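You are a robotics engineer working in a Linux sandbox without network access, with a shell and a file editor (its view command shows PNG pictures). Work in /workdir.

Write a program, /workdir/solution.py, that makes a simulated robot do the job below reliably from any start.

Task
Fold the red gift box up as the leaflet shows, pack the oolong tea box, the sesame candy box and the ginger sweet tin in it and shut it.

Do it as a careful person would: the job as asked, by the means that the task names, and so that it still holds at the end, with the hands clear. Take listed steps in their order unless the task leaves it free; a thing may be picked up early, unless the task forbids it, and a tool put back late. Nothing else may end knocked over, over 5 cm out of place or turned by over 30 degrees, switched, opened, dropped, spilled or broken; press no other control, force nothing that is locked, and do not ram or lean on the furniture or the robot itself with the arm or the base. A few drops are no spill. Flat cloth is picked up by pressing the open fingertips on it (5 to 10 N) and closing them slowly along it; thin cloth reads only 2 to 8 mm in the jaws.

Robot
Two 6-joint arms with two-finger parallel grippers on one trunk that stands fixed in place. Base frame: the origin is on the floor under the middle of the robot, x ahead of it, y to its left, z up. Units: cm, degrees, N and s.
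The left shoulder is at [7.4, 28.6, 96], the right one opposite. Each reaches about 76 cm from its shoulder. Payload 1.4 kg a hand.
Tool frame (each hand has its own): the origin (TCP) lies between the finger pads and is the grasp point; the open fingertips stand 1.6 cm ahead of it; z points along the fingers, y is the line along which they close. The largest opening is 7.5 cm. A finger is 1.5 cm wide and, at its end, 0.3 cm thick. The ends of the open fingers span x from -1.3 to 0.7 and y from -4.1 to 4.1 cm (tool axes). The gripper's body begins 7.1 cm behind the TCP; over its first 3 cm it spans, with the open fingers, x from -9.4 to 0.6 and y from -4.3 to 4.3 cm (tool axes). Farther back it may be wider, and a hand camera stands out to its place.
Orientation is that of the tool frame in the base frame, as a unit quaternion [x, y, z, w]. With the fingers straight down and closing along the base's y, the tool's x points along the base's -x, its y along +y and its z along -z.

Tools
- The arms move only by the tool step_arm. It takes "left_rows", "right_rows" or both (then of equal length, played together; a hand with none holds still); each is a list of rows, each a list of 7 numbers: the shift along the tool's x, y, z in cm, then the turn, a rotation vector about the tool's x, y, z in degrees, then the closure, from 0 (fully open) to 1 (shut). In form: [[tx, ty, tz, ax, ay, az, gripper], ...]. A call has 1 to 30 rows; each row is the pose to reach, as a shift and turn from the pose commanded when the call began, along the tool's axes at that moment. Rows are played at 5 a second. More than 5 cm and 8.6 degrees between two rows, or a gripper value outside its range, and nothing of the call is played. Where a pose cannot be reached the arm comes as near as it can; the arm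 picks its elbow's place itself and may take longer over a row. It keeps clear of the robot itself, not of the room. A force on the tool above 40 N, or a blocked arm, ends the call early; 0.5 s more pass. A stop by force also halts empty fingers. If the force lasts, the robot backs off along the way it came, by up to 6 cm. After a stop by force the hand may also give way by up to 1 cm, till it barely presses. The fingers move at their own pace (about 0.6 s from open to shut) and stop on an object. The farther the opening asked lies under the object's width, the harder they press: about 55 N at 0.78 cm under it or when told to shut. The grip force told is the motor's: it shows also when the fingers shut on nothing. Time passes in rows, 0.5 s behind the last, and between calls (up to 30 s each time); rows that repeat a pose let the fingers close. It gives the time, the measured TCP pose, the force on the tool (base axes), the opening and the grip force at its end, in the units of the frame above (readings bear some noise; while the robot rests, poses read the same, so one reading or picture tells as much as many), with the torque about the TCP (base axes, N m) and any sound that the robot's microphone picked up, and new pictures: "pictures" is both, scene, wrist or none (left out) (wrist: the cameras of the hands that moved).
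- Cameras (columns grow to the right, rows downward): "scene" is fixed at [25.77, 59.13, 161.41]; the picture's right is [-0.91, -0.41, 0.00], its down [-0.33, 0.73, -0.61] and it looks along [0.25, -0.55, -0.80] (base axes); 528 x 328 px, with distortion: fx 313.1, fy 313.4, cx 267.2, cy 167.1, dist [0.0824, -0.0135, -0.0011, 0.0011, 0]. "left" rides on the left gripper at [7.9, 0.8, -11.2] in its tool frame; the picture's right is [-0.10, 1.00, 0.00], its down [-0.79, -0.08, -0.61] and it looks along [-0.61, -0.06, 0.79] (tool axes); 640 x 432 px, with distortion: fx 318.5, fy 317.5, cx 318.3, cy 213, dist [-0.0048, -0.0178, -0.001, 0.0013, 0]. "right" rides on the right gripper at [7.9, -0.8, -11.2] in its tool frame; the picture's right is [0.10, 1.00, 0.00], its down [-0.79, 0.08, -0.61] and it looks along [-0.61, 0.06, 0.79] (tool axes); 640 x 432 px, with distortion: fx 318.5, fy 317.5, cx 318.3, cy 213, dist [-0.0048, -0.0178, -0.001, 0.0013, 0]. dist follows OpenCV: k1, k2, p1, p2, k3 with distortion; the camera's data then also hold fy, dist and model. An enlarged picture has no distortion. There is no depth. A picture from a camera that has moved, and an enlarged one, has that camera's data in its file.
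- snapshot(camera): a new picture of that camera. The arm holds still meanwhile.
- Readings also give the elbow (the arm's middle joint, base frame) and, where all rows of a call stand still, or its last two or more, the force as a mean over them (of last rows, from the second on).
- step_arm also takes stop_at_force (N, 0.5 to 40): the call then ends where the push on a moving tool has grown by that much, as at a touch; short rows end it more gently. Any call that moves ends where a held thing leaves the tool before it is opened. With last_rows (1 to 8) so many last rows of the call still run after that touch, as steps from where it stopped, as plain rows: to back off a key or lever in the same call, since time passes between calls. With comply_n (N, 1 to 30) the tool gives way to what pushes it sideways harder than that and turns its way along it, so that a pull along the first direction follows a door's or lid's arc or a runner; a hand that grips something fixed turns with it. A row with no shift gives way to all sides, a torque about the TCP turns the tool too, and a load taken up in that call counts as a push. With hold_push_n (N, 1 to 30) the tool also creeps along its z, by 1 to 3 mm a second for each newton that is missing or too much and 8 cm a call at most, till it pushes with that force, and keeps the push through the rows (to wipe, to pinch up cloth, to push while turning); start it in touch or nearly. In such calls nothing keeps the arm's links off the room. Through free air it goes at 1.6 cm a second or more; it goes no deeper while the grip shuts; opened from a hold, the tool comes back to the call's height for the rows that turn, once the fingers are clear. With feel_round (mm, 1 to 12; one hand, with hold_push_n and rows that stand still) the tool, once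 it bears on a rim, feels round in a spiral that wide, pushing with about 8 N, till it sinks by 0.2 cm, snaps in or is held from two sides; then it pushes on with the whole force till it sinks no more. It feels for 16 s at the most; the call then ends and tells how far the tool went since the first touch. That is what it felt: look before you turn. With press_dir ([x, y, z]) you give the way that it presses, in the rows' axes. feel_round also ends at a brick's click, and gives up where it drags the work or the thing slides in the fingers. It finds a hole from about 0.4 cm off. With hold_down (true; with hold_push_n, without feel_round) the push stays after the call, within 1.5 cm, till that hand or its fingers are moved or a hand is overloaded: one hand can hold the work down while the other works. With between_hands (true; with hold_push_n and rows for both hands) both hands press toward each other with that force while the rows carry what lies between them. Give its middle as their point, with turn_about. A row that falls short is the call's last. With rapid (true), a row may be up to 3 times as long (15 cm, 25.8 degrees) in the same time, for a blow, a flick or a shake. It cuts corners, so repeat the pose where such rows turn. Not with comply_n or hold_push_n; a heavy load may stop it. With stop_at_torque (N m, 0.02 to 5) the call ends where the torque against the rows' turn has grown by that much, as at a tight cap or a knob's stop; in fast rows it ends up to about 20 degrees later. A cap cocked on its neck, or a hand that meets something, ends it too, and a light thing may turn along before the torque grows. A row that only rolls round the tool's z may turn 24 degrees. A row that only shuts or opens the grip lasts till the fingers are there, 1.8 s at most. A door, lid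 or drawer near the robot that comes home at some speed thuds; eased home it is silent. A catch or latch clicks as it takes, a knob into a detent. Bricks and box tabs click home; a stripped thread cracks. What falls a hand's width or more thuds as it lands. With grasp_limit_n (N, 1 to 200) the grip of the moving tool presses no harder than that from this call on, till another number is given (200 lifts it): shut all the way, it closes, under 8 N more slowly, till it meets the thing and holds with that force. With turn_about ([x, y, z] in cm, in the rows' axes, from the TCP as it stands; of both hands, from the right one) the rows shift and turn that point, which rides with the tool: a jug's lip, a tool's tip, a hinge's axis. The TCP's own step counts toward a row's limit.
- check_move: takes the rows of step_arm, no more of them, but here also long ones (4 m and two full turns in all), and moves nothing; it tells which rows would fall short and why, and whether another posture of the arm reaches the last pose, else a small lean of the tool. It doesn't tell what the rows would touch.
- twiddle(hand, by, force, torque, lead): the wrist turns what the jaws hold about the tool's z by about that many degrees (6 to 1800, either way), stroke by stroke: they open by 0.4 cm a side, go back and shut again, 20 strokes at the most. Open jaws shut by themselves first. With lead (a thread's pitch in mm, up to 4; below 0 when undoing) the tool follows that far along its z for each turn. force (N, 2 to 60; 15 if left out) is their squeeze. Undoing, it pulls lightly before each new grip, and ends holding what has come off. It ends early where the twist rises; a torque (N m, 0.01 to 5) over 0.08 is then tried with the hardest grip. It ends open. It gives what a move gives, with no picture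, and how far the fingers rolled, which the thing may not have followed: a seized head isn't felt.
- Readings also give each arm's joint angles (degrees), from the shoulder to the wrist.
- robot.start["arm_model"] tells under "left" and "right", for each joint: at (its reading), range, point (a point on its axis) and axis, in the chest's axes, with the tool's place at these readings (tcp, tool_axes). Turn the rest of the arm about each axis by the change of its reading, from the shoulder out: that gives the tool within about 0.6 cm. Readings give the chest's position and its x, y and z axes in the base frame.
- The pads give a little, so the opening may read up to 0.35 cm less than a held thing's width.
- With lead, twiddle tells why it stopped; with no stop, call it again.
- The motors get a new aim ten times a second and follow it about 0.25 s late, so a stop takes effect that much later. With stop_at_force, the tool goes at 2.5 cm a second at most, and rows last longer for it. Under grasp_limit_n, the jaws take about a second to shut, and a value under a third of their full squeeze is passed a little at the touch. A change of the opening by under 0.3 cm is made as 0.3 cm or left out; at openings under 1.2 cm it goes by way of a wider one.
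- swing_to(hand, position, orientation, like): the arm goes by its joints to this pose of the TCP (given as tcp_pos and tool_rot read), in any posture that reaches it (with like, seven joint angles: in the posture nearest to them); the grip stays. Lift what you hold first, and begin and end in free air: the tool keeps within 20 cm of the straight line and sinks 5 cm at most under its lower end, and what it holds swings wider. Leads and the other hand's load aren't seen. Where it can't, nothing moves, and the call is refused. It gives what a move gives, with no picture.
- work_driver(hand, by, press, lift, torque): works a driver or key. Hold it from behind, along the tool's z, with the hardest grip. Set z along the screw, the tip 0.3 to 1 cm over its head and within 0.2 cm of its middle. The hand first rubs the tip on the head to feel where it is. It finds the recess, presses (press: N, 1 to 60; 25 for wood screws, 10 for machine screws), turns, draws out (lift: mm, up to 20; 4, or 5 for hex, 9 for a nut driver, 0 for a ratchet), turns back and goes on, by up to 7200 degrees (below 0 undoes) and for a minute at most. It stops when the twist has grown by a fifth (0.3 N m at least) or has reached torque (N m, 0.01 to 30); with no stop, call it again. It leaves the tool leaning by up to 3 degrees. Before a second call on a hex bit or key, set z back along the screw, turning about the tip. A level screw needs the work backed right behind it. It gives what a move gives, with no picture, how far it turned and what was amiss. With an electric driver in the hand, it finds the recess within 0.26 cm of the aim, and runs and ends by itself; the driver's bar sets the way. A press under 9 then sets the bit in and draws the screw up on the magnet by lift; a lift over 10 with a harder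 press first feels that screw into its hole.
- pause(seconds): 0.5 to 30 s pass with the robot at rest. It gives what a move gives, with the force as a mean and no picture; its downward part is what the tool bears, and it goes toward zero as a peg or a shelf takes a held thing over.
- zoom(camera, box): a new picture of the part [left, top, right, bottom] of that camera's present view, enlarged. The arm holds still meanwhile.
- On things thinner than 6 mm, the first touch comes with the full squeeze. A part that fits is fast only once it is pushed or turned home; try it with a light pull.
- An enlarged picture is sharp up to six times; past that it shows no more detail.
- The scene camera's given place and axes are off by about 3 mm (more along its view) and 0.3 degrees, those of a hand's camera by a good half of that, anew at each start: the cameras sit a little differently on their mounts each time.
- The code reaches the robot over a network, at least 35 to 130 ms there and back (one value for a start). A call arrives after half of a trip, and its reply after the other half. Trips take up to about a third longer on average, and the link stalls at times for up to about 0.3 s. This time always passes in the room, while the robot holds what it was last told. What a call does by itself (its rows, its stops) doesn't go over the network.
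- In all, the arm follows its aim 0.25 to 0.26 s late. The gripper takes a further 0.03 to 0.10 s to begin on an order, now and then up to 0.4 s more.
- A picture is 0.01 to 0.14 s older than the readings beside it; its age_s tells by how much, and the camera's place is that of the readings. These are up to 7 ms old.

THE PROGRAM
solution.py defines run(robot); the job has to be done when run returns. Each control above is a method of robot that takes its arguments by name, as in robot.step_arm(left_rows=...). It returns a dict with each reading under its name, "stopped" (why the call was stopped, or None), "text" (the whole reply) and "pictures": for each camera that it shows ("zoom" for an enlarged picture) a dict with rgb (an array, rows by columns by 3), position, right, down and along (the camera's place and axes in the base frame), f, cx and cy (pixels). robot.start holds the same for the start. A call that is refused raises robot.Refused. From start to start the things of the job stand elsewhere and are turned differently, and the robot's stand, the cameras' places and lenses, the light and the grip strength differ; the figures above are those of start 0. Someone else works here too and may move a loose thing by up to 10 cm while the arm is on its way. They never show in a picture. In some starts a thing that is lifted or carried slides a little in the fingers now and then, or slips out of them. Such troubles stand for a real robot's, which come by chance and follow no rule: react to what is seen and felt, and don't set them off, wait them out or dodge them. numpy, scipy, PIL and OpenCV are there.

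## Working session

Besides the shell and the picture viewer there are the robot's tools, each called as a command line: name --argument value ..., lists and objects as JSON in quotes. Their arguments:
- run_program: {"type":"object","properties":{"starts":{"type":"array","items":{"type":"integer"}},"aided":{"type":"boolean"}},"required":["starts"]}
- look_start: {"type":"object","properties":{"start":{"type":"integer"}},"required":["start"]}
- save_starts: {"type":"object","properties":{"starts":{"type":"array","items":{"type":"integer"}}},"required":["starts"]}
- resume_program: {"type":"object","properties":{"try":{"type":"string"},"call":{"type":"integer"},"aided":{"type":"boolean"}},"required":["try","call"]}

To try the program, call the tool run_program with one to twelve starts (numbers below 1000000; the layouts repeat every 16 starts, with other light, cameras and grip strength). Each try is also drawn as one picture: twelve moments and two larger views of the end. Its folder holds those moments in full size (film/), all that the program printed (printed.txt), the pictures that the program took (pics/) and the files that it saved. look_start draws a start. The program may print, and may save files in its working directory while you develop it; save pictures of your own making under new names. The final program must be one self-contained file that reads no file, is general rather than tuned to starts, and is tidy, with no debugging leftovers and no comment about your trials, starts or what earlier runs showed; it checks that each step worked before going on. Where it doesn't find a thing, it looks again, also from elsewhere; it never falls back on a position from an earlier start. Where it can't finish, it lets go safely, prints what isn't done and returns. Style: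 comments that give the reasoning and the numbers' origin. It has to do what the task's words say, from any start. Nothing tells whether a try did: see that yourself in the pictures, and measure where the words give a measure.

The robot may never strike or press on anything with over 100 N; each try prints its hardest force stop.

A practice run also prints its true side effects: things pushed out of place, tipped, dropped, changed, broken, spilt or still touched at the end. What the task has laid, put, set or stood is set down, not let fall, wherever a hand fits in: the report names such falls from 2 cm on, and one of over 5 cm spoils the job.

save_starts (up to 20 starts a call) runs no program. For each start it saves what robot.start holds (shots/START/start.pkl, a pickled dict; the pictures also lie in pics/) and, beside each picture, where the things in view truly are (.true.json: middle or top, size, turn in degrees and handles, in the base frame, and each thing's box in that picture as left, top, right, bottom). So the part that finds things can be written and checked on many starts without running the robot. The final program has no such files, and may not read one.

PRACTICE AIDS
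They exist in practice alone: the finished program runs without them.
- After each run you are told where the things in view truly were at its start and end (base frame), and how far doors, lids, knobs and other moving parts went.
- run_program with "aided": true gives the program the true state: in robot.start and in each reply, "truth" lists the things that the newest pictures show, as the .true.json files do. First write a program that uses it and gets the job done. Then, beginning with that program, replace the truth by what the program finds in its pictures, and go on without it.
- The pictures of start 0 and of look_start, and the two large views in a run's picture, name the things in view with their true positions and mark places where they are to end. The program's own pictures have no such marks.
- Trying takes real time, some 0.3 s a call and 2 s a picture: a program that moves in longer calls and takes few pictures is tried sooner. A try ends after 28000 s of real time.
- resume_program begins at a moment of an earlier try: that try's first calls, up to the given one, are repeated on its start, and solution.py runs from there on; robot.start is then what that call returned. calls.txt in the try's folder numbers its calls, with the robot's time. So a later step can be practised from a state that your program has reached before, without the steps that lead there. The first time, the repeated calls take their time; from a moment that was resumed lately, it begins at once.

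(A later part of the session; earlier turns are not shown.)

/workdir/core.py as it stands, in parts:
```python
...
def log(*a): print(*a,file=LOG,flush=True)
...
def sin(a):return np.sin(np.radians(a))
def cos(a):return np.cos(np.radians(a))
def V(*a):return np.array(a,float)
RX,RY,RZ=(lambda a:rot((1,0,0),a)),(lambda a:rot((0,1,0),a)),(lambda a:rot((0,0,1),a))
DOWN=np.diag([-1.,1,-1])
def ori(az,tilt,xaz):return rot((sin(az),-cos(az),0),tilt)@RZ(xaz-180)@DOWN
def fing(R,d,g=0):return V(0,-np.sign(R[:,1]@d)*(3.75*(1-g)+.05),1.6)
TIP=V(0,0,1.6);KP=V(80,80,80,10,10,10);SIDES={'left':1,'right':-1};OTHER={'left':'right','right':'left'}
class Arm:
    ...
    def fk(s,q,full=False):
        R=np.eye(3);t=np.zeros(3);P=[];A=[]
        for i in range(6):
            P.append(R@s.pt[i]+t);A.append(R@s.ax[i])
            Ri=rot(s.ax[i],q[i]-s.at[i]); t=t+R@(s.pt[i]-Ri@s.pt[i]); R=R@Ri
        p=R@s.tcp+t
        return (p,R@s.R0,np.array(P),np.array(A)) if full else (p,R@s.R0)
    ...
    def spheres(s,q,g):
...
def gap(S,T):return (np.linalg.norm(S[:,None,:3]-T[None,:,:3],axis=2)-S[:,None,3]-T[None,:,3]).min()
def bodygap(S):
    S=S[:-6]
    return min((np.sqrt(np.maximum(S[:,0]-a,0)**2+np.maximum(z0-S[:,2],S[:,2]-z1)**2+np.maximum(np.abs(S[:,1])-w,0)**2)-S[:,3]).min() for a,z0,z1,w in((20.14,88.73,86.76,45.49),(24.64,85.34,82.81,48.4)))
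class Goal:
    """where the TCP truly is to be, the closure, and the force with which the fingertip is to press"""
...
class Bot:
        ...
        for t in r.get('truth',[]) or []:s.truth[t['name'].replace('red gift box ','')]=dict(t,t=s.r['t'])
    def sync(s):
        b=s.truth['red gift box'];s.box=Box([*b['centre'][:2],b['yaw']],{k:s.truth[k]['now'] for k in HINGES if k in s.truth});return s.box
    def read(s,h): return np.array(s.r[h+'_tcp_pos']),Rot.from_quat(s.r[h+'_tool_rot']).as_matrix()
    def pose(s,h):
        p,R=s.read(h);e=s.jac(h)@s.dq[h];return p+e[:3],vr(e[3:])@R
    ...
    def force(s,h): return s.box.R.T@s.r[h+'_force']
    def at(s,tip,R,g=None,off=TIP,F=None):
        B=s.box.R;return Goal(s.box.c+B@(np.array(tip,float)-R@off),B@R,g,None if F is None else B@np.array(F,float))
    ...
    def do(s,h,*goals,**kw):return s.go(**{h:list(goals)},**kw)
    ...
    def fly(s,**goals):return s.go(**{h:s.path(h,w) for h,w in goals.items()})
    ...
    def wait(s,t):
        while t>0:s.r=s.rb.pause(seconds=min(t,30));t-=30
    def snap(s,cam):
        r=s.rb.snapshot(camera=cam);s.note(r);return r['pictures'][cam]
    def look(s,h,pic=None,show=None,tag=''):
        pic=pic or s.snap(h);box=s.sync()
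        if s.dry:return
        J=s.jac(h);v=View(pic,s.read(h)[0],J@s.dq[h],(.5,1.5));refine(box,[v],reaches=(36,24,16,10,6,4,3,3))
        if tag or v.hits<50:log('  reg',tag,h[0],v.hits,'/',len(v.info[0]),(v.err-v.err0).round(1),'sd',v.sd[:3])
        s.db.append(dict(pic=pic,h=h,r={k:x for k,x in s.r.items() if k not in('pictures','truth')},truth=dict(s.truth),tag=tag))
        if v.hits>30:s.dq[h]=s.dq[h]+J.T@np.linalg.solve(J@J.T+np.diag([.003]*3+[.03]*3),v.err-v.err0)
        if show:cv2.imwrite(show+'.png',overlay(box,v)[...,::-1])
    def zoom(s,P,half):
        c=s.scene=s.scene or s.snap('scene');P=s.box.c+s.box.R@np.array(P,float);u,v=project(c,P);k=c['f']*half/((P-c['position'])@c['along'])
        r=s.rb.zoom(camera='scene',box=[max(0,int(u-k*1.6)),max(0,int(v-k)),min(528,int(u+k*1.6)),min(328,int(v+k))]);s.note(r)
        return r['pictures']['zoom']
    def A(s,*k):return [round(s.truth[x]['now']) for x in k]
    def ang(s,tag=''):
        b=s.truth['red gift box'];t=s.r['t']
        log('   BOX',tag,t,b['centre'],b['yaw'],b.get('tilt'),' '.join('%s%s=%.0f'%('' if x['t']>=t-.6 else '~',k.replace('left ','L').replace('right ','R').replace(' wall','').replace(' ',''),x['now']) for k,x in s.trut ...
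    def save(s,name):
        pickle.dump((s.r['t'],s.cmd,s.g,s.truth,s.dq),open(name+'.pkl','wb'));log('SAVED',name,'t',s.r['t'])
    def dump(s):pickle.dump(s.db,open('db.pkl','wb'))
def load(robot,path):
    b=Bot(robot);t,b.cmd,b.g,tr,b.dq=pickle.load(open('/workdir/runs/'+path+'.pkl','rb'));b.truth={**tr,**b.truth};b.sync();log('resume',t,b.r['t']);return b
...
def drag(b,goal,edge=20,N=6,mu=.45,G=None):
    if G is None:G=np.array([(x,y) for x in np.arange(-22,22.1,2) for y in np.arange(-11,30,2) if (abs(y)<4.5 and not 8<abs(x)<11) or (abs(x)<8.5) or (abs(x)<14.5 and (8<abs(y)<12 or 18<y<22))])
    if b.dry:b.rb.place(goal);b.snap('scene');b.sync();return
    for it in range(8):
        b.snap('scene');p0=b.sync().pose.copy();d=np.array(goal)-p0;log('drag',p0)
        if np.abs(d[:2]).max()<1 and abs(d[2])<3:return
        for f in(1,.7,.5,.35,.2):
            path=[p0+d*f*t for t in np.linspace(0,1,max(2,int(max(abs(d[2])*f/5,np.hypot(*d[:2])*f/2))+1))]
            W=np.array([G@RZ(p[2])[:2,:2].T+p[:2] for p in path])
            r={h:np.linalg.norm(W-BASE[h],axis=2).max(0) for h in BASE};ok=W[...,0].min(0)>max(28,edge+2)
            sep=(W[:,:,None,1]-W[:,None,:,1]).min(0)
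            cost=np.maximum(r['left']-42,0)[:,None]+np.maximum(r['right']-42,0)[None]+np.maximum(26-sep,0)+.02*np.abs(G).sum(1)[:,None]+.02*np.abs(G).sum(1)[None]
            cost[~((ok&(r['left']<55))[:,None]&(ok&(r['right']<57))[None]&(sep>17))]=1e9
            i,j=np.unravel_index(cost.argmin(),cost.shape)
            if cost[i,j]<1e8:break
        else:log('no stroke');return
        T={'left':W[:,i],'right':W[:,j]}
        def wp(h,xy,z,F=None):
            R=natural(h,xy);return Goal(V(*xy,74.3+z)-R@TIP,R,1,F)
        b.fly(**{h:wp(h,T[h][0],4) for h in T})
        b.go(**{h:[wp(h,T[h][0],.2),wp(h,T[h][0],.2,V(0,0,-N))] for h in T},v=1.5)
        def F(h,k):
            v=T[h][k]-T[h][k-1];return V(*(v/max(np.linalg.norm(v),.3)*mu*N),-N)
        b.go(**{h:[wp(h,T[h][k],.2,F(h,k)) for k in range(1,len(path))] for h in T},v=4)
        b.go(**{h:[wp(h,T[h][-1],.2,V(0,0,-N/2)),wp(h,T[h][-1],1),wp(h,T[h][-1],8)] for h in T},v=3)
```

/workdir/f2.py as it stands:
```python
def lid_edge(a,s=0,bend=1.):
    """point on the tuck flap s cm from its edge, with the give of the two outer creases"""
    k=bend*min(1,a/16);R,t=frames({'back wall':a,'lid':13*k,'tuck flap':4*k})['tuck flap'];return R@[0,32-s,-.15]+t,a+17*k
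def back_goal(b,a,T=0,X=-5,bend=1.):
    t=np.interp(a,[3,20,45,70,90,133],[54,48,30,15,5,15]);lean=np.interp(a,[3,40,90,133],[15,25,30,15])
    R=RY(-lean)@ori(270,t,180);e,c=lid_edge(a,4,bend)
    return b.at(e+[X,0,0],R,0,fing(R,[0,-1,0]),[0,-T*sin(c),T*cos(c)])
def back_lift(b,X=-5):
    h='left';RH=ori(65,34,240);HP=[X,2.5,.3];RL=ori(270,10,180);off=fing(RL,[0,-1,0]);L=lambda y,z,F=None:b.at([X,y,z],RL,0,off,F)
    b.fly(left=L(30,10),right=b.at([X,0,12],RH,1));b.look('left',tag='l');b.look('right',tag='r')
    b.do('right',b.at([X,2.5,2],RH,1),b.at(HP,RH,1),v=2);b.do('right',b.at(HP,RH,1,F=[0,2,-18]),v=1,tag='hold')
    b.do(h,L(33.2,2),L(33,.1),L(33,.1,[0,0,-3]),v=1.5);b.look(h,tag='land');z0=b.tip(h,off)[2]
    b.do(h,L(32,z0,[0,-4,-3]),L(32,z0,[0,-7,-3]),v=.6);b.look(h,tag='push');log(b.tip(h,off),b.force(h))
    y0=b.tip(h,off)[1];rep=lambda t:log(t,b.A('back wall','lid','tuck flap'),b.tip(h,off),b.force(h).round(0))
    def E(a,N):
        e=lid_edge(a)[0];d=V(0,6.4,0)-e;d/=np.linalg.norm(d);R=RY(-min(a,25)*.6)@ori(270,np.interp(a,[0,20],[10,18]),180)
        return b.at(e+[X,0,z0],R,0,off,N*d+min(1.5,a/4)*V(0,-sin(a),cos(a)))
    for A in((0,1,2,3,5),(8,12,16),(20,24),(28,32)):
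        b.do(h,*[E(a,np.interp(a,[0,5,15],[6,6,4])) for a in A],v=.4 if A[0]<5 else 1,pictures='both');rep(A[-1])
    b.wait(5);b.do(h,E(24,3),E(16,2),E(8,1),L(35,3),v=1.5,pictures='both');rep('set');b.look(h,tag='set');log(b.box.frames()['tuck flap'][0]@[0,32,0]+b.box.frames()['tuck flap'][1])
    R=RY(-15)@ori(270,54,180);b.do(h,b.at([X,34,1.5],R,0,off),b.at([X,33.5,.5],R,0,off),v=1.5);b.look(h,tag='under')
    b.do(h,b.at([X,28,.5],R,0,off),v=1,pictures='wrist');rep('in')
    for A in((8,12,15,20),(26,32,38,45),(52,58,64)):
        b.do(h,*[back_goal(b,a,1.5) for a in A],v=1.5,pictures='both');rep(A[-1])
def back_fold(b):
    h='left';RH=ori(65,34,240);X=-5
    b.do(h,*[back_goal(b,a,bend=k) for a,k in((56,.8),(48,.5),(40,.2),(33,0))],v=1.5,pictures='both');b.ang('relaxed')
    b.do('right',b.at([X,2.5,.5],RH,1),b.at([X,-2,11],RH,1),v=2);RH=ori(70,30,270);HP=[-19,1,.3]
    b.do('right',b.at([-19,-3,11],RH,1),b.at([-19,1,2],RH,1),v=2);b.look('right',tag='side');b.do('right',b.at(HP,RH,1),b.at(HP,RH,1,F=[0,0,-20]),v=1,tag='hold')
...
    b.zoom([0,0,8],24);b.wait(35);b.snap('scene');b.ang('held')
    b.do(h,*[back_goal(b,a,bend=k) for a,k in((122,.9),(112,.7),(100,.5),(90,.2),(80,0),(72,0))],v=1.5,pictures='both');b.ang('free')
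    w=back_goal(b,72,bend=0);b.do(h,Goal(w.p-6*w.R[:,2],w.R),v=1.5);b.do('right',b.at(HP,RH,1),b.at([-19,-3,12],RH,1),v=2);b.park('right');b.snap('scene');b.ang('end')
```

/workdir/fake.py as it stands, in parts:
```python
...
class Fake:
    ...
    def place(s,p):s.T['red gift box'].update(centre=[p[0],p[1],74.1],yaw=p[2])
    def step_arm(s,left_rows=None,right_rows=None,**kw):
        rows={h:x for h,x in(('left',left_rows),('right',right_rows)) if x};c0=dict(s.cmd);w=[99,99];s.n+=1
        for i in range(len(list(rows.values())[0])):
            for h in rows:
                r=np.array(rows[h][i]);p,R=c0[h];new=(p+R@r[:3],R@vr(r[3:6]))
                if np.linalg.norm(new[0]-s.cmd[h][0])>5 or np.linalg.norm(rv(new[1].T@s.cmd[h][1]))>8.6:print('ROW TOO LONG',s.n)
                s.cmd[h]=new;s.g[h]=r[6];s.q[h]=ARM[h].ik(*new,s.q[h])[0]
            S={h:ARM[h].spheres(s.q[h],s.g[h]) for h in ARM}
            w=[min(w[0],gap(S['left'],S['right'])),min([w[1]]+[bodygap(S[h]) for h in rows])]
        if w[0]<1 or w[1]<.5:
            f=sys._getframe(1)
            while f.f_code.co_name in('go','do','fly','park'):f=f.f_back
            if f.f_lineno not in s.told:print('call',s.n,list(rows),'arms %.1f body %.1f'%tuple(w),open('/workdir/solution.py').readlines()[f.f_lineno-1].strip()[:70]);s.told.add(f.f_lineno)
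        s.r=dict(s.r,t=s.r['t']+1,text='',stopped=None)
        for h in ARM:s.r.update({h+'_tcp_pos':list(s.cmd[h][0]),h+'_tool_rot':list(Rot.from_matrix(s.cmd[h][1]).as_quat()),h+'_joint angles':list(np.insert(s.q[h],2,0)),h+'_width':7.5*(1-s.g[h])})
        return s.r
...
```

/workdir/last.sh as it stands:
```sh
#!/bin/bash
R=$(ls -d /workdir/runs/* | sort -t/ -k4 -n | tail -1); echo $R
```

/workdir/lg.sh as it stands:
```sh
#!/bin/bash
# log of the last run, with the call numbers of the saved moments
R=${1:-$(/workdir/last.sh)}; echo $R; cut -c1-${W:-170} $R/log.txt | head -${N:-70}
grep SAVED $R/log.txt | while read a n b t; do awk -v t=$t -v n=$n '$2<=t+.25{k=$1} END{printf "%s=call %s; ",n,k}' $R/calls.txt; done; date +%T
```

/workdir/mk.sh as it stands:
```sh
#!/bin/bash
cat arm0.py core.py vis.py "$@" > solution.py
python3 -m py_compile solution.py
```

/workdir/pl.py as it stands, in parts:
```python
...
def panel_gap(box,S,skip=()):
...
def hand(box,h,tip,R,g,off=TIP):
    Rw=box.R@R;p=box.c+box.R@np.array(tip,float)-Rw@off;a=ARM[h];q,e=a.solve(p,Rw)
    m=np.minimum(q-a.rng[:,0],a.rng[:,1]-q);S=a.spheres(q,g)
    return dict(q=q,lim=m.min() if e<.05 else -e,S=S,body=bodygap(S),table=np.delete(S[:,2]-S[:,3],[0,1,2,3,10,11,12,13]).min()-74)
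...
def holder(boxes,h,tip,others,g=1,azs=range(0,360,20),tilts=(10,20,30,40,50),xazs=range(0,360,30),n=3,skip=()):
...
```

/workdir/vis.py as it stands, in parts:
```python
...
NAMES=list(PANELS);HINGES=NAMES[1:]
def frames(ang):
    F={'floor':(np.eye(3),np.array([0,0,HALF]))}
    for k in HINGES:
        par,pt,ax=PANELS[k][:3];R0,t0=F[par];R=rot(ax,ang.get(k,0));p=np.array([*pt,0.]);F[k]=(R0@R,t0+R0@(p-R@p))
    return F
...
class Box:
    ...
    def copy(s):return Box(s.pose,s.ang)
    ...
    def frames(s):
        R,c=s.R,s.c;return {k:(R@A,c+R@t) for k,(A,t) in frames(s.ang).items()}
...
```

```bash
cd /workdir; cat > p2.py <<'E'
from pl import *
A0={'front wall':80,'back wall':80,'lid':5}
def earpt(name,ang,e,r=4.2,z=4.4):
    s=1 if 'right' in name else -1;f=-1 if 'front' in name else 1
    R,t=frames({**ang,name:e})[name];return R@[s*(10+r),f*(6.4+z),-.5]+t
def worst(Hs,Bs,skip):
    return 'lim %.0f b %.1f t %.1f '%tuple(min(H[k] for H in Hs) for k in('lim','body','table'))+'%.1f %s'%min(panel_gap(B,H['S'],skip) for H,B in zip(Hs,Bs))
for pose in((38,24,-75),(38,24,-90),(41,13,-80),(41,13,-90)):
  print(pose)
  for h,s in(('right',1),('left',-1)):
    ALL=[];AB=[]
    for nm in('front','back'):
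      name=h+' '+nm+' ear';W=[];Bs=[]
      for e in(-15,45,100,150):
        B=Box(pose,{**A0,name:e});lean=5 if nm=='front' else np.interp(e,[0,45,150],[0,10,25]);tilt=np.interp(e,[0,45,150],[58,48,35]) if nm=='back' else 35
        R=RX(lean)@ori(90+90*s,tilt,90-90*s);W.append(hand(B,h,earpt(name,A0,e,np.interp(e,[0,60],[4.8,4.2]),np.interp(e,[0,60],[3.5,4.4])),R,1));Bs.append(B)
      print(' ',name,worst(W,Bs,[name]));ALL+=W;AB+=Bs
    A1={**A0,**{k:88 for k in HINGES if 'ear' in k}};side=[h+x for x in(' outer wall',' wall top',' inner wall')]
    def st(a,p):return {**A1,side[0]:a,side[1]:p/2,side[2]:p/2}
    def pt(a,p,r):R,t=frames(st(a,p))[side[2]];return R@[s*(17.8+r),0,-.2]+t
    W=[];Bs=[]
    for a,t in((0,10),(30,18),(60,25)):
        R=ori(90+90*s,t,270);B=Box(pose,st(a,0));W.append(hand(B,h,pt(a,0,6.75),R,0,fing(R,[-s,0,0])));Bs.append(B)
    print('  lift',worst(W,Bs,side));ALL+=W;AB+=Bs;W=[];Bs=[]
    for a,p,t,l,g in((25,10,58,15,1),(60,14,50,15,1),(90,14,35,20,1),(90,60,25,25,1),(90,100,10,25,.5),(90,140,0,25,0),(90,180,0,25,.85)):
        R=RX(l)@ori(90+90*s,t,270);B=Box(pose,st(a,p));W.append(hand(B,h,pt(a,p,4.7),R,g,fing(R,[s,0,0],g)));Bs.append(B)
    print('  roll',worst(W,Bs,side),[round(H['lim']) for H in W]);ALL+=W;AB+=Bs
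    if pose[2]!=-90:
      for X in(-4,-14):holder(AB[::2],OTHER[h],[s*X,0,.3],ALL,azs=range(0,181,30),tilts=(25,40),xazs=range(180,361,45),n=1)
E
python3 p2.py
```

```text
(38, 24, -75)
  right front ear lim 59 b 5.1 t 6.6 1.0 front wall/2
  right back ear lim 31 b 11.6 t 2.1 -0.5 right lid wing/7
  lift lim -1 b 11.2 t 4.1 0.2 right lid wing/7
  roll lim 33 b 2.6 t 6.1 -0.0 right front ear/11 [33, 45, 60, 58, 45, 42, 44]
1.4 ori(90,25,315) gap 4.2 panel 0.4 left front ear/25 table 3.8 body 1.1 [  1.  18. 147.  -9.  97.  59.]
3.9 ori(30,25,315) gap 9.0 panel 3.3 left back ear/10 table 3.4 body 2.9 [-34.  31. 129.  15.  66.  28.]
  left front ear lim 3 b -0.2 t 6.6 1.0 front wall/12
  left back ear lim -2 b 6.6 t 2.1 -0.8 left lid wing/17
  lift lim 26 b 2.4 t 4.1 0.2 left lid wing/17
  roll lim 13 b 0.9 t 6.1 -0.0 left front ear/1 [13, 28, 48, 37, 34, 31, 30]
1.4 ori(90,25,225) gap 3.7 panel 0.4 right front ear/23 table 3.8 body 0.6 [ 58.  72.  42.  46. 107.  85.]
4.3 ori(150,25,225) gap 9.0 panel 3.3 right lid wing/38 table 3.4 body 7.5 [40. 58. 77. 25. 76. 72.]
(38, 24, -90)
  right front ear lim 63 b 0.3 t 6.6 1.0 front wall/2
  right back ear lim 43 b 10.2 t 2.1 -0.5 right lid wing/7
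  lift lim 35 b 5.8 t 4.1 0.2 right lid wing/7
  roll lim 37 b 0.9 t 6.1 -0.0 right front ear/11 [44, 57, 72, 63, 44, 37, 39]
  left front ear lim -5 b 0.2 t 6.7 1.0 front wall/12
  left back ear lim -5 b 10.1 t 1.9 0.5 left lid wing/17
  lift lim 15 b 5.8 t 4.1 0.2 left lid wing/17
  roll lim -6 b 0.9 t 4.6 -0.0 left front ear/1 [-6, 9, 41, 48, 41, 38, 37]
(41, 13, -80)
  right front ear lim 55 b 6.3 t 6.6 1.0 front wall/2
  right back ear lim 31 b 14.0 t 2.1 -0.5 right lid wing/7
  lift lim 22 b 11.9 t 4.1 0.2 right lid wing/7
  roll lim 30 b 4.1 t 6.1 -0.0 right front ear/11 [30, 41, 63, 69, 62, 60, 62]
1.4 ori(90,25,315) gap 3.5 panel 0.4 left front ear/25 table 3.8 body 3.6 [ 21.  26. 133.  -1. 102.  73.]
4.3 ori(30,25,315) gap 9.0 panel 3.3 left back ear/10 table 3.4 body 4.9 [-12.  31. 130.   7.  68.  46.]
  left front ear lim 25 b 0.2 t 6.6 1.0 front wall/12
  left back ear lim 15 b 10.7 t 2.1 -0.5 left lid wing/17
  lift lim 32 b 5.1 t 4.1 0.2 left lid wing/17
  roll lim 31 b 0.1 t 6.1 -0.0 left front ear/1 [31, 36, 49, 43, 44, 43, 42]
1.4 ori(90,25,225) gap 4.1 panel 0.4 right front ear/23 table 3.8 body 3.2 [ 48.  53.  82.  25. 105.  80.]
4.3 ori(150,25,225) gap 9.0 panel 3.3 right back ear/0 table 3.4 body 9.0 [27. 48. 96. 17. 73. 65.]
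(41, 13, -90)
  right front ear lim 47 b 2.9 t 6.6 1.0 front wall/2
  right back ear lim 35 b 13.0 t 2.1 -0.5 right lid wing/7
  lift lim 36 b 8.1 t 4.1 0.2 right lid wing/7
  roll lim 34 b 2.4 t 6.1 -0.0 right front ear/11 [34, 47, 70, 73, 61, 57, 59]
  left front ear lim 16 b 2.9 t 6.6 1.0 front wall/12
  left back ear lim 3 b 13.0 t 2.1 -0.5 left lid wing/17
  lift lim 24 b 8.1 t 4.1 0.2 left lid wing/17
  roll lim 16 b 2.4 t 6.1 -0.0 left front ear/1 [16, 33, 52, 50, 48, 46, 46]
```

```bash
cd /workdir; python3 - <<'E'
s=open('core.py').read()
s=s.replace("""    def sync(s):
""","""    def sync(s):
        if s.dry and getattr(s,'synced',0):return s.box
        s.synced=1
""")
s=s.replace("s.db=[]","s.db=[]\n        if s.dry:robot.bot=s")
s=s.replace("def A(s,*k):return [round(s.truth[x]['now']) for x in k]","def A(s,*k):return [round(s.box.ang[x] if s.dry else s.truth[x]['now']) for x in k]\n    def guess(s,d):\n        if s.dry:s.box.ang.update(d)")
s=s.replace("if b.dry:b.rb.place(goal);b.snap('scene');b.sync();return","if b.dry:b.sync().pose[:]=goal;return")
open('core.py','w').write(s)
s=open('fake.py').read()
s=s.replace("w=[99,99];","w=[99,99,(9,'')];").replace("min([w[1]]+[bodygap(S[h]) for h in rows])]","min([w[1]]+[bodygap(S[h]) for h in rows]),min([w[2]]+[panel_gap(s.bot.box,S[h][np.r_[4:10,14:len(S[h])]],getattr(s.bot,'skip',())) for h in rows])]")
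s=s.replace("if w[0]<1 or w[1]<.5:","if w[0]<1 or w[1]<.3 or w[2][0]<-.3:").replace("'arms %.1f body %.1f'%tuple(w)","'arms %.1f body %.1f'%tuple(w[:2]),'%.1f %s'%w[2]")
open('fake.py','w').write(s)
s=open('f2.py').read()
s=s.replace("E(a,np.interp(a,[0,5,15],[6,6,4]))","E(a,6)").replace("e=lid_edge(a)[0];d=V(0,6.4,0)-e;d/=np.linalg.norm(d)","e=lid_edge(a)[0];d=V(0,6.4,0)-e;d/=np.linalg.norm(d);e+=d*min(a/100,.2)").replace("(20,24),(28,32))","(20,24),(27,30))")
s=s.replace("b.at([X,28,.5],R,0,off),v=1","b.at([X,30.3,.5],R,0,off),v=1")
s=s.replace("e,c=lid_edge(a,4,bend)","e,c=lid_edge(a,np.interp(a,[14,30],[1.5,4]),bend)")
s=s.replace("    for A in((50,60,70),(80,90,100),(108,116,122),(126,130))","XX").replace("""    for A in((42,52,62,70),(80,90,100),(108,116,122),(126,130)):
        b.do(h,*[back_goal(b,a,2) for a in A],v=1.5,pictures='both');b.ang(A[-1])
    b.zoom([0,0,8],24);b.wait(35)""","""    a=122;b.do(h,*[back_goal(b,a,2) for a in(42,52,62,70,80,90,100,108,116,122)],v=1.5,pictures='both')
    for i in range(3):
        if b.A('back wall')[0]>131:break
        a+=min(12,133-b.A('back wall')[0]);b.do(h,back_goal(b,a,2),v=1,pictures='both');b.ang(a)
    b.wait(30)""").replace("((122,.9),(112,.7),(100,.5),(90,.2),(80,0),(72,0))","((122,.9),(112,.7),(100,.5),(90,.2),(80,0),(74,0))")
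open('f2.py','w').write(s)
E
cat > f3.py <<'E'
def on_panel(b,name,flat,ang={}):
    R,t=frames({**b.box.ang,**ang})[name];return R@np.array(flat,float)+t
def carry(b,poses,h='left',X=-4):
    a=b.A('front wall')[0];b.sync();b.skip=['front wall'];R=ori(90,90-a,180);P=lambda r:on_panel(b,'front wall',[X,-6.4-r,0]);O=V(0,0,0)
    b.fly(**{h:b.at(P(13),R,.3,O)});b.look(h,tag='carry');b.do(h,b.at(P(9.5),R,.3,O),b.at(P(5),R,.3,O),v=2);b.do(h,b.at(P(5),R,1,O),grasp_limit_n=20,tag='pinch')
    tip=b.tip(h,O);Rg=b.box.R.T@b.pose(h)[1]
    for goal in poses:
        p0=b.box.pose.copy();n=int(max(abs(goal[2]-p0[2])/5,np.hypot(*(goal[:2]-p0[:2]))/2))+1;G=[]
        for t in np.arange(1,n+1)/n:b.box.pose=p0+(goal-p0)*t;G.append(b.at(tip+[0,0,.15],Rg,1,O))
        b.skip=NAMES;b.do(h,*G,v=1.5,w=4,pictures='scene');b.ang('carried')
    b.do(h,b.at(tip,Rg,.5,O));b.do(h,b.at(P(13),R,.5,O),v=2);b.look(h,tag='carried');b.skip=[]
def hold(b,h,tip,R,N=18):
    b.fly(**{h:b.at(V(*tip[:2],10)-R[:,2]*3,R,1)});b.look(h)
    b.do(h,b.at(V(*tip[:2],2),R,1),b.at(V(*tip[:2],.3),R,1),v=2);b.do(h,b.at(V(*tip[:2],.3),R,1,F=[0,0,-N]),v=1)
def unhold(b,h):
    p,R=b.pose(h);b.do(h,Goal(p+[0,0,.3],R),v=1);b.do(h,Goal(p+[0,0,12],R))
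def ear(b,h,which):
    s=-SIDES[h];f=-1 if which=='front' else 1;name='%s %s ear'%(h,which);b.skip=[name]
    def G(e,F=0,up=0,gapz=0):
        lean=8 if f<0 else np.interp(e,[0,45,150],[0,10,25]);tilt=np.interp(e,[0,45,150],[58,48,35]) if f>0 else 35
        r,z=np.interp(e,[0,60],[4.8,4.2]),np.interp(e,[0,60],[3.5,4.4]);R=RX(lean)@ori(90+90*s,tilt,90-90*s)
        n=frames({**b.box.ang,name:e})[name][0][:,2]
        return b.at(on_panel(b,name,[s*(10+r),f*(6.4+z),-.6],{name:e})+up*(-R[:,2]),R,1,F=F*n)
    e0=b.A(name)[0]-22
    b.fly(**{h:G(e0,up=8)});b.look(h,tag=name);b.do(h,G(e0,up=3),G(e0),v=2)
    e=145;b.do(h,*[G(x,2) for x in np.arange(e0+20,e,12)],G(e,2),v=1,pictures='both')
    for i in range(3):
        got=b.A(name)[0];log('  ear',e,got,b.A(which+' wall'),b.tip(h),b.force(h).round(0))
        if got>147 or b.dry:break
        e+=min(15,151-got);b.do(h,G(e,2),v=1,pictures='both')
    b.wait(25);b.look(h);b.do(h,*[G(x) for x in np.arange(e-12,60,-12)],G(60),v=1.5);b.do(h,G(60,up=9),pictures='both');b.guess({name:88});b.ang(name);b.sync();b.skip=[]
def ears(b,h):
    s=-SIDES[h];o=OTHER[h];hold(b,o,[-14*s,0],ori(90-60*s,25,270+45*s))
    ear(b,h,'front');b.do(h,b.at([s*22,-4,12],ori(90+90*s,45,90-90*s),1));ear(b,h,'back');unhold(b,o)
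E
cat > e13.py <<'E'
def run(robot):
    b=load(robot,'033_start15/front');b.skip=NAMES
    back_lift(b);back_fold(b);b.guess({'back wall':80,'lid':5});b.save('back')
    b.do('left',b.at([-14,14,27],RY(-20)@ori(270,10,180),0),b.at([-12,-6,20],ori(90,10,180),0))
    carry(b,[V(46,22,-15),V(45,22,-82),V(40,22,-82)]);b.save('turned')
    ears(b,'right');b.save('rears');ears(b,'left');b.zoom([0,0,5],20);b.save('ears');b.dump()
E
./mk.sh f1.py f2.py f3.py e13.py; FROM=033_start15/front python3 fake.py 15
```

```text
call 19 ['right'] arms 16.8 body -0.0 9.0  b.do('right',b.at([-19,-3,11],RH,1),b.at([-19,1,2],RH,1),v=2);b.look('
ROW TOO LONG 28
call 48 ['right'] arms 29.2 body 21.4 -1.0 right lid wing/3 b.fly(**{h:G(e0,up=8)});b.look(h,tag=name);b.do(h,G(e0,up=3),G(e0),v=2
call 49 ['right'] arms 17.1 body 12.7 -0.7 right lid wing/9 e=145;b.do(h,*[G(x,2) for x in np.arange(e0+20,e,12)],G(e,2),v=1,pictu
ROW TOO LONG 62
ROW TOO LONG 62
  UNREACH  left 9 [36.47  5.84 96.44] e 0.18 [37. 39. 56. 88. 97. 41.]
  FLY UNREACH left 3.685517990951159 [36. 78.  5. 88. 98. 40.]
  UNREACH  left 0 [47.15  0.02 85.05] e 0.42 [36. 73. 17. 85. 98. 40.]
  UNREACH pinch left 0 [45.02  2.78 79.06] e 2.37 [35. 79. 20. 87. 99. 39.]
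  FLY UNREACH left 4.303903100367402 [ -41.    6.  132.   57.   57. -118.]
  UNREACH  left 0 [26.57 38.95 83.56] e 0.29 [ -39.    7.  135.   52.   57. -118.]
  UNREACH  left 2 [32.28 39.8  87.7 ] e 1.12 [ -33.   10.  120.   60.   55. -118.]
  UNREACH  left 0 [32.39 42.04 87.4 ] e 2.75 [ -38.   19.  110.   70.   54. -118.]
  FLY UNREACH left 5.721942170228179 [ -35.   69.   45.   88.   40. -118.]
  UNREACH  left 0 [4 dry run ok
```

```bash
cd /workdir; cat >> pl.py <<'E'
_q=ARM['left'].at;_p,_R=ARM['left'].fk(_q)
def hand_only(box,h,tip,R,g,off=TIP):
    S=ARM[h].spheres(ARM[h].at,g)[:37];p0,R0=ARM[h].fk(ARM[h].at);return (S[:,:3]-p0)@R0,S[:,3]
def dp(h,steps,cands,g=1,cap=2.2,maxturn=32,others=(),tipskip=(0,1,2,3,10,11,12,13),offf=None):
    """steps: (box, tip, touched panels); best smooth sequence of ori(az,tilt,xaz)"""
    L,rad=hand_only(None,h,None,None,g);Rs=[ori(*c) for c in cands];M=[];body=np.delete(np.arange(37),tipskip)
    for box,tip,touch in steps:
        m=[]
        for c,R in zip(cands,Rs):
            off=TIP if offf is None else offf(R);S=np.c_[((L-off)@R.T+tip)@box.R.T+box.c,rad];v=np.delete(S[:,2]-S[:,3],[0,1,2,3,10,11,12,13]).min()-74
            if v>.8:v=min(v,panel_gap(box,S,touch)[0])
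            if v>.3:v=min(v,panel_gap(box,S[body])[0]+.7)
            if v>.3:
                H=hand(box,h,tip,R,g,off);v=min([v,H['lim']/4,H['body']+1,panel_gap(box,H['S'][37:])[0]]+[gap(H['S'],o['S'])-1 for o in others])
            m.append(min(v,cap))
        M.append(np.array(m))
    Q=np.array([Rot.from_matrix(R).as_quat() for R in Rs]);D=2*np.degrees(np.arccos(np.clip(np.abs(Q@Q.T),0,1)))
    C=np.exp(-2*M[0]);back=[]
    for m in M[1:]:
        T=C[:,None]+np.where(D>maxturn,99,1e-5*D**2);back.append(T.argmin(0));C=T.min(0)+np.exp(-2*m)
    i=[C.argmin()]
    for k in back[::-1]:i.append(k[i[-1]])
    print(h,' '.join('%s %.1f'%(cands[j],m[j]) for j,m in zip(i[::-1],M)))
E
cat > p2.py <<'E'
from pl import *
A0={'front wall':80,'back wall':80,'lid':5}
for pose in((40,23,-82),):
  for h,s in(('right',1),('left',-1)):
    name=h+' back ear';steps=[]
    for e in(-20,10,40,70,100,125,150):
        B=Box(pose,{**A0,name:max(e,0),h+' front ear':88});R,t=frames({**A0,name:e})[name]
        steps.append((B,R@[s*(10+np.interp(e,[0,60],[5,4.2])),6.4+np.interp(e,[0,60],[3.5,4.4]),-.6]+t,[name]))
    cands=[(90+s*a,t,270+s*x) for a in range(0,121,15) for t in(30,40,50,60,70) for x in range(-20,121,20)]
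    dp(h,steps,cands)
E
time python3 p2.py
```

```text
right (150, 60, 390) 2.2 (150, 50, 390) 2.2 (150, 40, 390) 2.2 (150, 30, 390) 2.2 (165, 30, 390) 2.2 (135, 30, 390) 2.2 (120, 30, 390) 2.1
left (45, 60, 170) 2.1 (45, 50, 170) 2.2 (45, 40, 170) 2.2 (45, 30, 170) 2.2 (30, 30, 170) 2.2 (45, 30, 170) 2.2 (60, 30, 170) 2.1
real	0m20.158s
user	0m20.251s
sys	0m0.071s
```

```bash
cd /workdir; python3 - <<'E'
s=open('f3.py').read()
s=s.replace("""        lean=8 if f<0 else np.interp(e,[0,45,150],[0,10,25]);tilt=np.interp(e,[0,45,150],[58,48,35]) if f>0 else 35
        r,z=np.interp(e,[0,60],[4.8,4.2]),np.interp(e,[0,60],[3.5,4.4]);R=RX(lean)@ori(90+90*s,tilt,90-90*s)
""","""        r,z=np.interp(e,[0,60],[5,4.2]),np.interp(e,[0,60],[3.5,4.4])
        R=ori(90+s*np.interp(e,[100,150],[48,32]),np.interp(e,[-20,70],[60,30]),270+100*s) if f>0 else ori(90+s*np.interp(e,[0,100],[70,95]),30,270+70*s)
""")
s=s.replace("def carry(b,poses,h='left',X=-4):","def carry(b,poses,h='left',X=-6):").replace("R=ori(90,90-a,180);","R=RX(90-a)@RY(-25)@DOWN;")
s=s.replace("ori(90+90*s,45,90-90*s),1));ear","ori(90+60*s,45,270+85*s),1));ear")
open('f3.py','w').write(s)
E
sed -i 's/b.at(\[-12,-6,20\],ori(90,10,180),0)/b.at([-14,-4,17],RY(-25)@DOWN,0)/' e13.py
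./mk.sh f1.py f2.py f3.py e13.py; FROM=033_start15/front python3 fake.py 15
```

```text
call 19 ['right'] arms 16.8 body -0.0 9.0  b.do('right',b.at([-19,-3,11],RH,1),b.at([-19,1,2],RH,1),v=2);b.look('
call 57 ['left'] arms 21.7 body 0.2 3.7 front wall/2 b.fly(**{h:G(e0,up=8)});b.look(h,tag=name);b.do(h,G(e0,up=3),G(e0),v=2
  UNREACH  left 3 [32.28 44.12 87.13] e 2.92 [ -46.   11.  123.   54.   46. -118.]
  FLY UNREACH left 1.2357587704493214 [ -39.   23.  135.    4.   32. -118.]
 dry run ok
```

```bash
cd /workdir; sed -i 's/ori(90+60\*s,45,270+85\*s),1));ear/ori(90+50*s,45,270+65*s),1));ear/; s/np.interp(e,\[-20,70\],\[60,30\]),270+100\*s)/np.interp(e,[-20,70],[60,30]),270+92*s)/' f3.py
./mk.sh f1.py f2.py f3.py e13.py; FROM=033_start15/front python3 fake.py 15
```

```text
call 19 ['right'] arms 16.8 body -0.0 9.0  b.do('right',b.at([-19,-3,11],RH,1),b.at([-19,1,2],RH,1),v=2);b.look('
call 57 ['left'] arms 21.7 body 0.2 3.7 front wall/2 b.fly(**{h:G(e0,up=8)});b.look(h,tag=name);b.do(h,G(e0,up=3),G(e0),v=2
 dry run ok
```

resume_program --try "033_start15" --call 43 --aided true

```text
start 15: the program ran to its end; ended at 426 s after 103 calls; force stops 0; side effects: none; picture: runs/035_start15/film.png
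truly, at the start (base frame, cm): red gift box middle [48.7, 10.7, 74.1], turned 4.0 degrees; oolong tea box middle [50.7, -26.3, 75.5], turned 30.0 degrees; red gift box inside top [48.7, 11.1, 74.3], turned 4.0 degrees; sesame candy box middle [46.9, -19.7, 75.3], turned 30.0 degrees; ginger sweet tin middle [43.0, -12.9, 75.3], turned 30.0 degrees; red gift box left wall top middle [31.3, 9.5, 74.1], turned to 0.0 degrees (shut 90.0, open 0.0); red gift box left outer wall middle [35.0, 9.7, 74.1], turned to 0.0 degrees (shut 90.0, open 0.0); red gift box left inner wall middle [27.6, 9.2, 74.1], turned to 0.0 degrees (shut 90.0, open 0.0); red gift box left back ear middle [35.2, 19.4, 74.1], turned to 0.0 degrees (shut 90.0, open 0.0); red gift box left front ear middle [36.6, 0.1, 74.1], turned to -0.0 degrees (shut 90.0, open 0.0); red gift box left lid wing middle [35.6, 29.3, 74.1], turned to 0.0 degrees (shut 90.0, open 0.0); red gift box back wall middle [48.0, 20.5, 74.1], turned to -0.0 degrees (shut 90.0, open 0.0); red gift box front wall middle [49.4, 1.0, 74.1], turned to 0.0 degrees (shut 90.0, open 0.0); red gift box lid middle [47.3, 30.1, 74.1], turned to 0.0 degrees (shut 90.0, open 0.0); red gift box right outer wall middle [62.4, 11.7, 74.1], turned to 0.0 degrees (shut 90.0, open 0.0); red gift box right back ear middle [60.9, 21.3, 74.1], turned to 0.0 degrees (shut 90.0, open 0.0)
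truly, at the end (base frame, cm): red gift box middle [41.2, 22.6, 74.2], turned -81.0 degrees; oolong tea box middle [50.7, -26.3, 75.5], turned 30.0 degrees; red gift box inside top [41.6, 22.6, 74.3], turned -81.0 degrees; sesame candy box middle [46.9, -19.7, 75.3], turned 30.0 degrees; ginger sweet tin middle [43.0, -12.9, 75.3], turned 30.0 degrees; red gift box right front ear middle [37.6, 11.9, 78.4], turned to 89.9 degrees (shut 90.0, open 0.0); red gift box right back ear middle [48.4, 13.5, 78.5], turned to 89.6 degrees (shut 90.0, open 0.0); red gift box left lid wing middle [50.9, 36.0, 86.0], turned to -0.0 degrees (shut 90.0, open 0.0); red gift box right lid wing middle [54.6, 12.8, 86.0], turned to -1.4 degrees (shut 90.0, open 0.0); red gift box right outer wall middle [43.4, 9.0, 74.1], turned to -0.0 degrees (shut 90.0, open 0.0); red gift box right wall top middle [43.9, 5.3, 74.2], turned to 0.2 degrees (shut 90.0, open 0.0); red gift box left front ear middle [34.5, 31.7, 78.4], turned to 89.0 degrees (shut 90.0, open 0.0); red gift box left back ear middle [47.5, 36.6, 76.8], turned to -5.8 degrees (shut 90.0, open 0.0); red gift box right inner wall middle [44.5, 1.6, 74.2], turned to 0.0 degrees (shut 90.0, open 0.0); red gift box left wall top middle [38.5, 39.8, 74.2], turned to 0.3 degrees (shut 90.0, open 0.0); red gift box left outer wall middle [39.1, 36.1, 74.2], turned to 0.0 degrees (shut 90.0, open 0.0)
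truly, parts that move: red gift box left wall top turns from 90 (shut) to 0 (open) degrees: 0 at the start, -0.3 to 0.3 on the way, 0.3 at the end; red gift box left outer wall turns from 90 (shut) to 0 (open) degrees: 0 at the start, -0.1 to 0.1 on the way, 0 at the end; red gift box left inner wall turns from 90 (shut) to 0 (open) degrees: 0 at the start, 0 to 0.4 on the way, 0.3 at the end; red gift box left back ear turns from 90 (shut) to 0 (open) degrees: 0 at the start, -18.9 to 0 on the way, -5.8 at the end; red gift box left front ear turns from 90 (shut) to 0 (open) degrees: -0 at the start, -0 to 148.9 on the way, 89 at the end; red gift box left lid wing turns from 90 (shut) to 0 (open) degrees: 0 at the start, 0 to 0 on the way, -0 at the end; red gift box back wall turns from 90 (shut) to 0 (open) degrees: -0 at the start, -0 to 134 on the way, 56.8 at the end; red gift box front wall turns from 90 (shut) to 0 (open) degrees: 0 at the start, 0 to 79 on the way, 63.6 at the end
```

```bash
cd /workdir; N=90 ./lg.sh | grep -v "reg [lr] "
```

```text
/workdir/runs/035_start15
resume 95.3 95.4
hold t 104.1 r tip [-5.01  2.36  0.55] F [ 2. -3. 20.] w 0.0
  reg land l 114 / 201 [-0.2  0.  -0.1 -0.4  0.2  0.1] sd [0.06 0.03 0.1 ]
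  reg push l 110 / 210 [ 0.1  0.4 -0.1  0.6 -0.5  0.2] sd [0.05 0.04 0.06]
[-4.89 32.03 -0.01] [0.67 6.77 5.  ]
5 [4, 5, 1] [-4.94 31.73  3.63] [ 1.  5. -0.]
16 [13, 17, 6] [-4.85 29.   11.28] [2. 5. 2.]
24 [13, 28, 6] [-4.83 26.89 14.08] [3. 3. 0.]
30 [0, 6, 6] [-5.96 23.62 15.71] [-0.  1. -0.]
set [0, 6, 0] [-5.13 34.67  3.3 ] [-0. -0. -0.]
  reg set l 126 / 222 [-0.  -0.4 -0.  -0.5 -0.  -0.3] sd [0.06 0.04 0.06]
[46.28 42.21 76.2 ]
  reg under l 103 / 216 [-0.2 -0.3 -0.5  0.1 -0.6 -0. ] sd [0.23 0.16 0.1 ]
in [0, 6, 0] [-5.16 30.34  0.28] [-1. -0.  1.]
20 [12, 25, 4] [-4.96 26.72 11.59] [ 1.  3. -1.]
45 [26, 39, 5] [-4.73 19.2  17.38] [-1.  1. -2.]
64 [45, 40, 5] [-4.76 12.64 20.62] [-3.  2. -3.]
   BOX relaxed 140.2 [48.5, 10.4, 74.1] 4.0 0 back=17 front=79 lid=25 tuckflap=3
  reg side r 74 / 190 [-0.1  0.2 -0.1 -0.2 -0.  -1.1] sd [0.05 0.07 0.07]
hold t 150.2 r tip [-19.29   0.63   0.32] F [-1. -2. 22.] w 0.0
   BOX 134 158.4 [48.5, 10.1, 74.1] 3.0 0 back=117 front=79 lid=36 tuckflap=2
   BOX 146 160.1 [48.5, 10.1, 74.1] 3.0 0 back=129 front=79 lid=36 tuckflap=2
   BOX 150 161.2 [48.5, 10.1, 74.1] 3.0 0 back=133 front=79 lid=36 tuckflap=3
   BOX held 191.7 [48.5, 10.1, 74.1] 3.0 0 back=134 front=78 lid=34 tuckflap=3
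   BOX free 197.4 [48.5, 10.1, 74.2] 3.0 0 back=78 front=78 lid=19
   BOX end 207.3 [48.5, 10.1, 74.1] 3.0 0 back=77 front=78 lid=19
SAVED back t 207.3
  reg carry l 90 / 175 [-0.3 -0.4  0.4  0.9 -0.7 -0.4] sd [0.22 0.16 0.23]
pinch t 218.7 l tip [-5.24 -7.1   3.63] F [-1.  1. -0.] w 0.24
   BOX carried 222.1 [46.7, 21.2, 74.4] -15.0 2 back=74 front=76 lid=18
   BOX carried 228.3 [45.9, 22.5, 74.5] -81.0 3 back=74 front=75 lid=18
   BOX carried 230.1 [41.3, 22.6, 74.5] -81.0 3 back=74 front=75 lid=18
  reg carried l 78 / 139 [ 0.5  0.3  0.8 -1.3 -1.1  1. ] sd [0.33 0.24 0.29]
SAVED turned t 232.9
  reg right front ear r 106 / 277 [ 0.2 -0.   0.3  0.4 -0.2  0.7] sd [0.07 0.17 0.16]
  ear 145 146 [70] [ 7.08 -5.75  5.2 ] [0. 0. 1.]
  ear 150 149 [68] [ 6.82 -5.99  5.13] [ 2. -1.  1.]
  reg  r 38 / 188 [-0.  -0.4 -0.3 -0.4  0.1 -0.5] sd [0.08 0.18 0.14]
   BOX right front ear 282.5 [41.2, 22.6, 74.1] -81.0 0 ~back=73 ~front=68 ~lid=18 Rfrontear=90
  reg right back ear r 24 / 323 [-0.3  0.3  0.2  0.3 -0.1  0.1] sd [0.19 0.32 0.21]
  ear 145 143 [63] [6.43 5.52 6.02] [ 1. -1.  1.]
  ear 153 147 [62] [6.39 5.92 5.7 ] [ 5. -4.  1.]
  ear 157 150 [62] [6.24 6.14 5.66] [ 1. -2.  0.]
   BOX right back ear 323.3 [41.2, 22.6, 74.1] -81.0 0 ~back=62 ~front=68 ~lid=17 Rbackear=90 Rfrontear=90
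SAVED rears t 326.4
  reg left front ear l 113 / 279 [ 0.3  0.1  0.3 -0.4 -0.1 -0.1] sd [0.08 0.1  0.18]
  ear 145 148 [63] [-6.92 -6.18  5.28] [-1.  1.  1.]
   BOX left front ear 378.5 [41.2, 22.6, 74.2] -81.0 0 Lfrontear=89 ~back=62 front=64 ~lid=17 Rbackear=90 Rfrontear=90
  reg left back ear l 110 / 314 [-0.2 -0.2 -0.2 -1.   0.   0.3] sd [0.07 0.1  0.05]
  ear 145 -6 [58] [-6.39  6.61  6.06] [-1.  1.  0.]
  ear 160 -6 [58] [-6.    7.32  5.54] [-0. -2. -1.]
  ear 175 -6 [58] [-5.79  8.34  5.03] [-0.  1.  0.]
  reg  l 22 / 120 [-0.1 -0.3  0.1  0.6 -0.  -0.2] sd [0.15 0.13 0.22]
   BOX left back ear 421.7 [41.2, 22.6, 74.1] -81.0 0 Lbackear=-6 Lfrontear=89 ~back=57 ~front=64 ~lid=17 Rbackear=90 Rfrontear=90
SAVED ears t 426.2
back=call 81; turned=call 92; rears=call 118; ears=call 146; 05:40:18
```

```bash
cd /workdir
cat > f4.py <<'E'
def upright(b,h,which):
    s=-SIDES[h];name=which+' wall';b.skip=NAMES;a0=b.A(name)[0]
    if which=='front':
        R=ori(90+30*s,25,270+60*s);G=lambda a,up=0,F=0:b.at(on_panel(b,name,[5*s,-11.4,-.6],{name:a})-up*R[:,2],R,1,F=[0,F,0])
    else:
        R=ori(90+90*s,50,270+70*s);G=lambda a,up=0,F=0:b.at(on_panel(b,h+' lid wing',[13.3*s,20,-.7],{name:a})-up*R[:,2],R,1,F=[0,-F/3,0])
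    d=22 if which=='front' else 9
    b.fly(**{h:G(a0-d,7)});b.look(h,tag=name);b.do(h,G(a0-d),v=2);b.do(h,G(a0),G(80,F=2),G(92,F=3),v=1,pictures='both');a1=b.A(name);b.wait(10)
    b.do(h,G(80),G(a0-d),v=.7,pictures='both');b.do(h,G(a0-d,7),pictures='both');log('upright',which,a0,a1,b.A(name));b.sync()
def side_names(h):return [h+x for x in(' outer wall',' wall top',' inner wall')]
def side_pt(b,h,a,p,r,z=-.15):
    n=side_names(h);return on_panel(b,n[2],[-SIDES[h]*(17.8+r),0,z],dict(zip(n,(a,p/2,p/2))))
def side_hold(b,h):
    s=-SIDES[h];hold(b,OTHER[h],[-3*s,0],ori(90-35*s,28,270+35*s),20)
def side_lift(b,h):
    s=-SIDES[h];n=side_names(h);b.skip=NAMES;RL=ori(90+90*s,10,270);off=fing(RL,[-s,0,0]);L=lambda x,z,F=(0,0):b.at([s*x,0,z],RL,0,off,[-s*F[0],0,F[1]])
    rep=lambda t:log(t,b.A(*n),b.tip(h,off),b.force(h).round(0))
    b.fly(**{h:L(24,9)});b.look(h,tag='side');b.do(h,L(25.8,2),L(25.6,.1),L(25.6,.1,(0,-3)),v=1.5);b.look(h);z0=b.tip(h,off)[2]
    b.do(h,L(24.55,z0,(4,-3)),L(24.55,z0,(7,-3)),v=.6);b.look(h);rep('pushed')
    def E(a,N):
        e=side_pt(b,h,a,min(a,14),6.75);d=V(s*10.33,0,0)-e;d/=np.linalg.norm(d);R=ori(90+90*s,np.interp(a,[0,40],[10,22]),270)
        return b.at(e+[0,0,z0],R,0,off,N*d+min(1.5,a/4)*V(-s*sin(a),0,cos(a)))
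    for A in((0,1,2,4,7,10),(15,20,25),(30,35,40),(46,52,58)):
        b.do(h,*[E(a,np.interp(a,[0,10,40],[6,5,3])) for a in A],v=.4 if A[0]<5 else .8,pictures='wrist');rep(A[-1])
    p=b.tip(h,off);b.do(h,L(s*p[0]+7,p[2]-3),L(29,8),v=1.5,pictures='wrist');rep('set');b.look(h)
def side_roll(b,h):
    s=-SIDES[h];n=side_names(h);a0,t0,i0=b.A(*n);p0=t0+i0;b.skip=NAMES;r=4.6
    def G(a,p,g=1,F=(0,0),dr=0,dn=0,dx=0):
        c=a+p;R=RX(np.interp(c,[40,120],[15,25]))@ori(90+90*s,np.interp(c,[35,75,105,150,190,230],[58,50,35,25,10,0]),270)
        return b.at(side_pt(b,h,a,p,r+dr,-.25-dn)+[dx*s,0,0],R,g,fing(R,[s,0,0],g),[s*F[0],0,F[1]])
    rep=lambda t:log(t,b.A(*n),b.A('front wall','back wall',h+' front ear',h+' back ear'),b.tip(h,fing(b.box.R.T@b.pose(h)[1],[s,0,0],b.g[h])),b.force(h).round(0),b.r[h+'_width'])
    b.do(h,G(a0,p0,dr=5,dn=1.5),v=2);b.look(h,tag='roll');b.do(h,G(a0,p0,dn=1.2),v=1.5);p1=p0+8
    b.do(h,*[G(a,p1) for a in np.arange(a0,92,10)],G(92,p1),v=1,pictures='both');rep('up')
    for P,g in(((p1+10,50,65),1),((80,95),1),((105,),0),((115,125),0),((135,145),0)):
        b.do(h,*[G(90,p,g,(-3*cos(p) if p<90 else 0,-3*sin(p))) for p in P if p>p1],v=.7,w=4,pictures='both');rep(P[-1])
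    b.zoom([5*s,0,4],14);b.save('rolled')
    x=s*side_pt(b,h,90,145,r,-.25)[0];R=RX(25)@ori(0,0,270);z=side_pt(b,h,90,145,r)[2]
    for w,xo,dz in((5.5,x+5.5,0),(10.55-x,10.55,0),(2.4,10.55,-.4),(1.6,10.55,-.6),(1,10.55,-.6),(0,10.1,-.6)):
        b.do(h,*[b.at([s*(xo-w/2),0,z+dz],R,1-w/7.5)]*2,v=.7,pictures='both',grasp_limit_n=40);rep('w %.1f'%w)
    b.do(h,*[b.at([s*9.5,0,z],R,.5)]*2);b.do(h,b.at([s*9.5,-4,12],R,.5),pictures='both');b.ang('side')
E
cat > e14.py <<'E'
def run(robot):
    b=load(robot,'035_start15/rears');b.guess({'front wall':68,'back wall':62})
    b.do('right',b.at([14,-4,16],ori(150,30,330),1));side_hold(b,'right');b.snap('scene');b.sync()
    upright(b,'right','front');b.do('right',b.at([22,-4,16],ori(170,40,330),1));upright(b,'right','back');b.do('right',b.at([24,0,14],ori(170,30,300),1));b.save('upright')
    side_lift(b,'right');b.guess({'right outer wall':25});b.save('sidelift');side_roll(b,'right');b.zoom([5,0,4],14);b.save('side');b.dump()
E
./mk.sh f1.py f2.py f3.py f4.py e14.py; FROM=035_start15/rears python3 fake.py 15
```

```text
call 6 ['right'] arms -0.6 body 1.1 9.0  b.fly(**{h:G(a0-d,7)});b.look(h,tag=name);b.do(h,G(a0-d),v=2);b.do(h,G
call 8 ['right'] arms -0.6 body 1.1 9.0  b.do(h,G(80),G(a0-d),v=.7,pictures='both');b.do(h,G(a0-d,7),pictures='
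  FLY UNREACH right 4.72580111677411 [ 25.  75.  12.  66.  43. -40.]
  UNREACH  right 0 [55.03  5.43 89.37] e 1.42 [ 26.  68.  29.  56.  44. -39.]
  UNREACH  right 0 [52.78  8.29 86.07] e 0.4 [ 30.  79.  12.  60.  45. -36.]
  UNREACH  right 2 [49.84  9.28 88.7 ] e 0.22 [ 32.  75.  14.  65.  45. -36.]
  UNREACH  right 0 [54.06  6.93 87.51] e 1.72 [ 28.  71.  27.  56.  44. -39.]
  UNREACH  right 1 [43.71  6.76 88.05] e 0.24 [36. 73. 14. 82. 71. 29.]
 dry run ok
```

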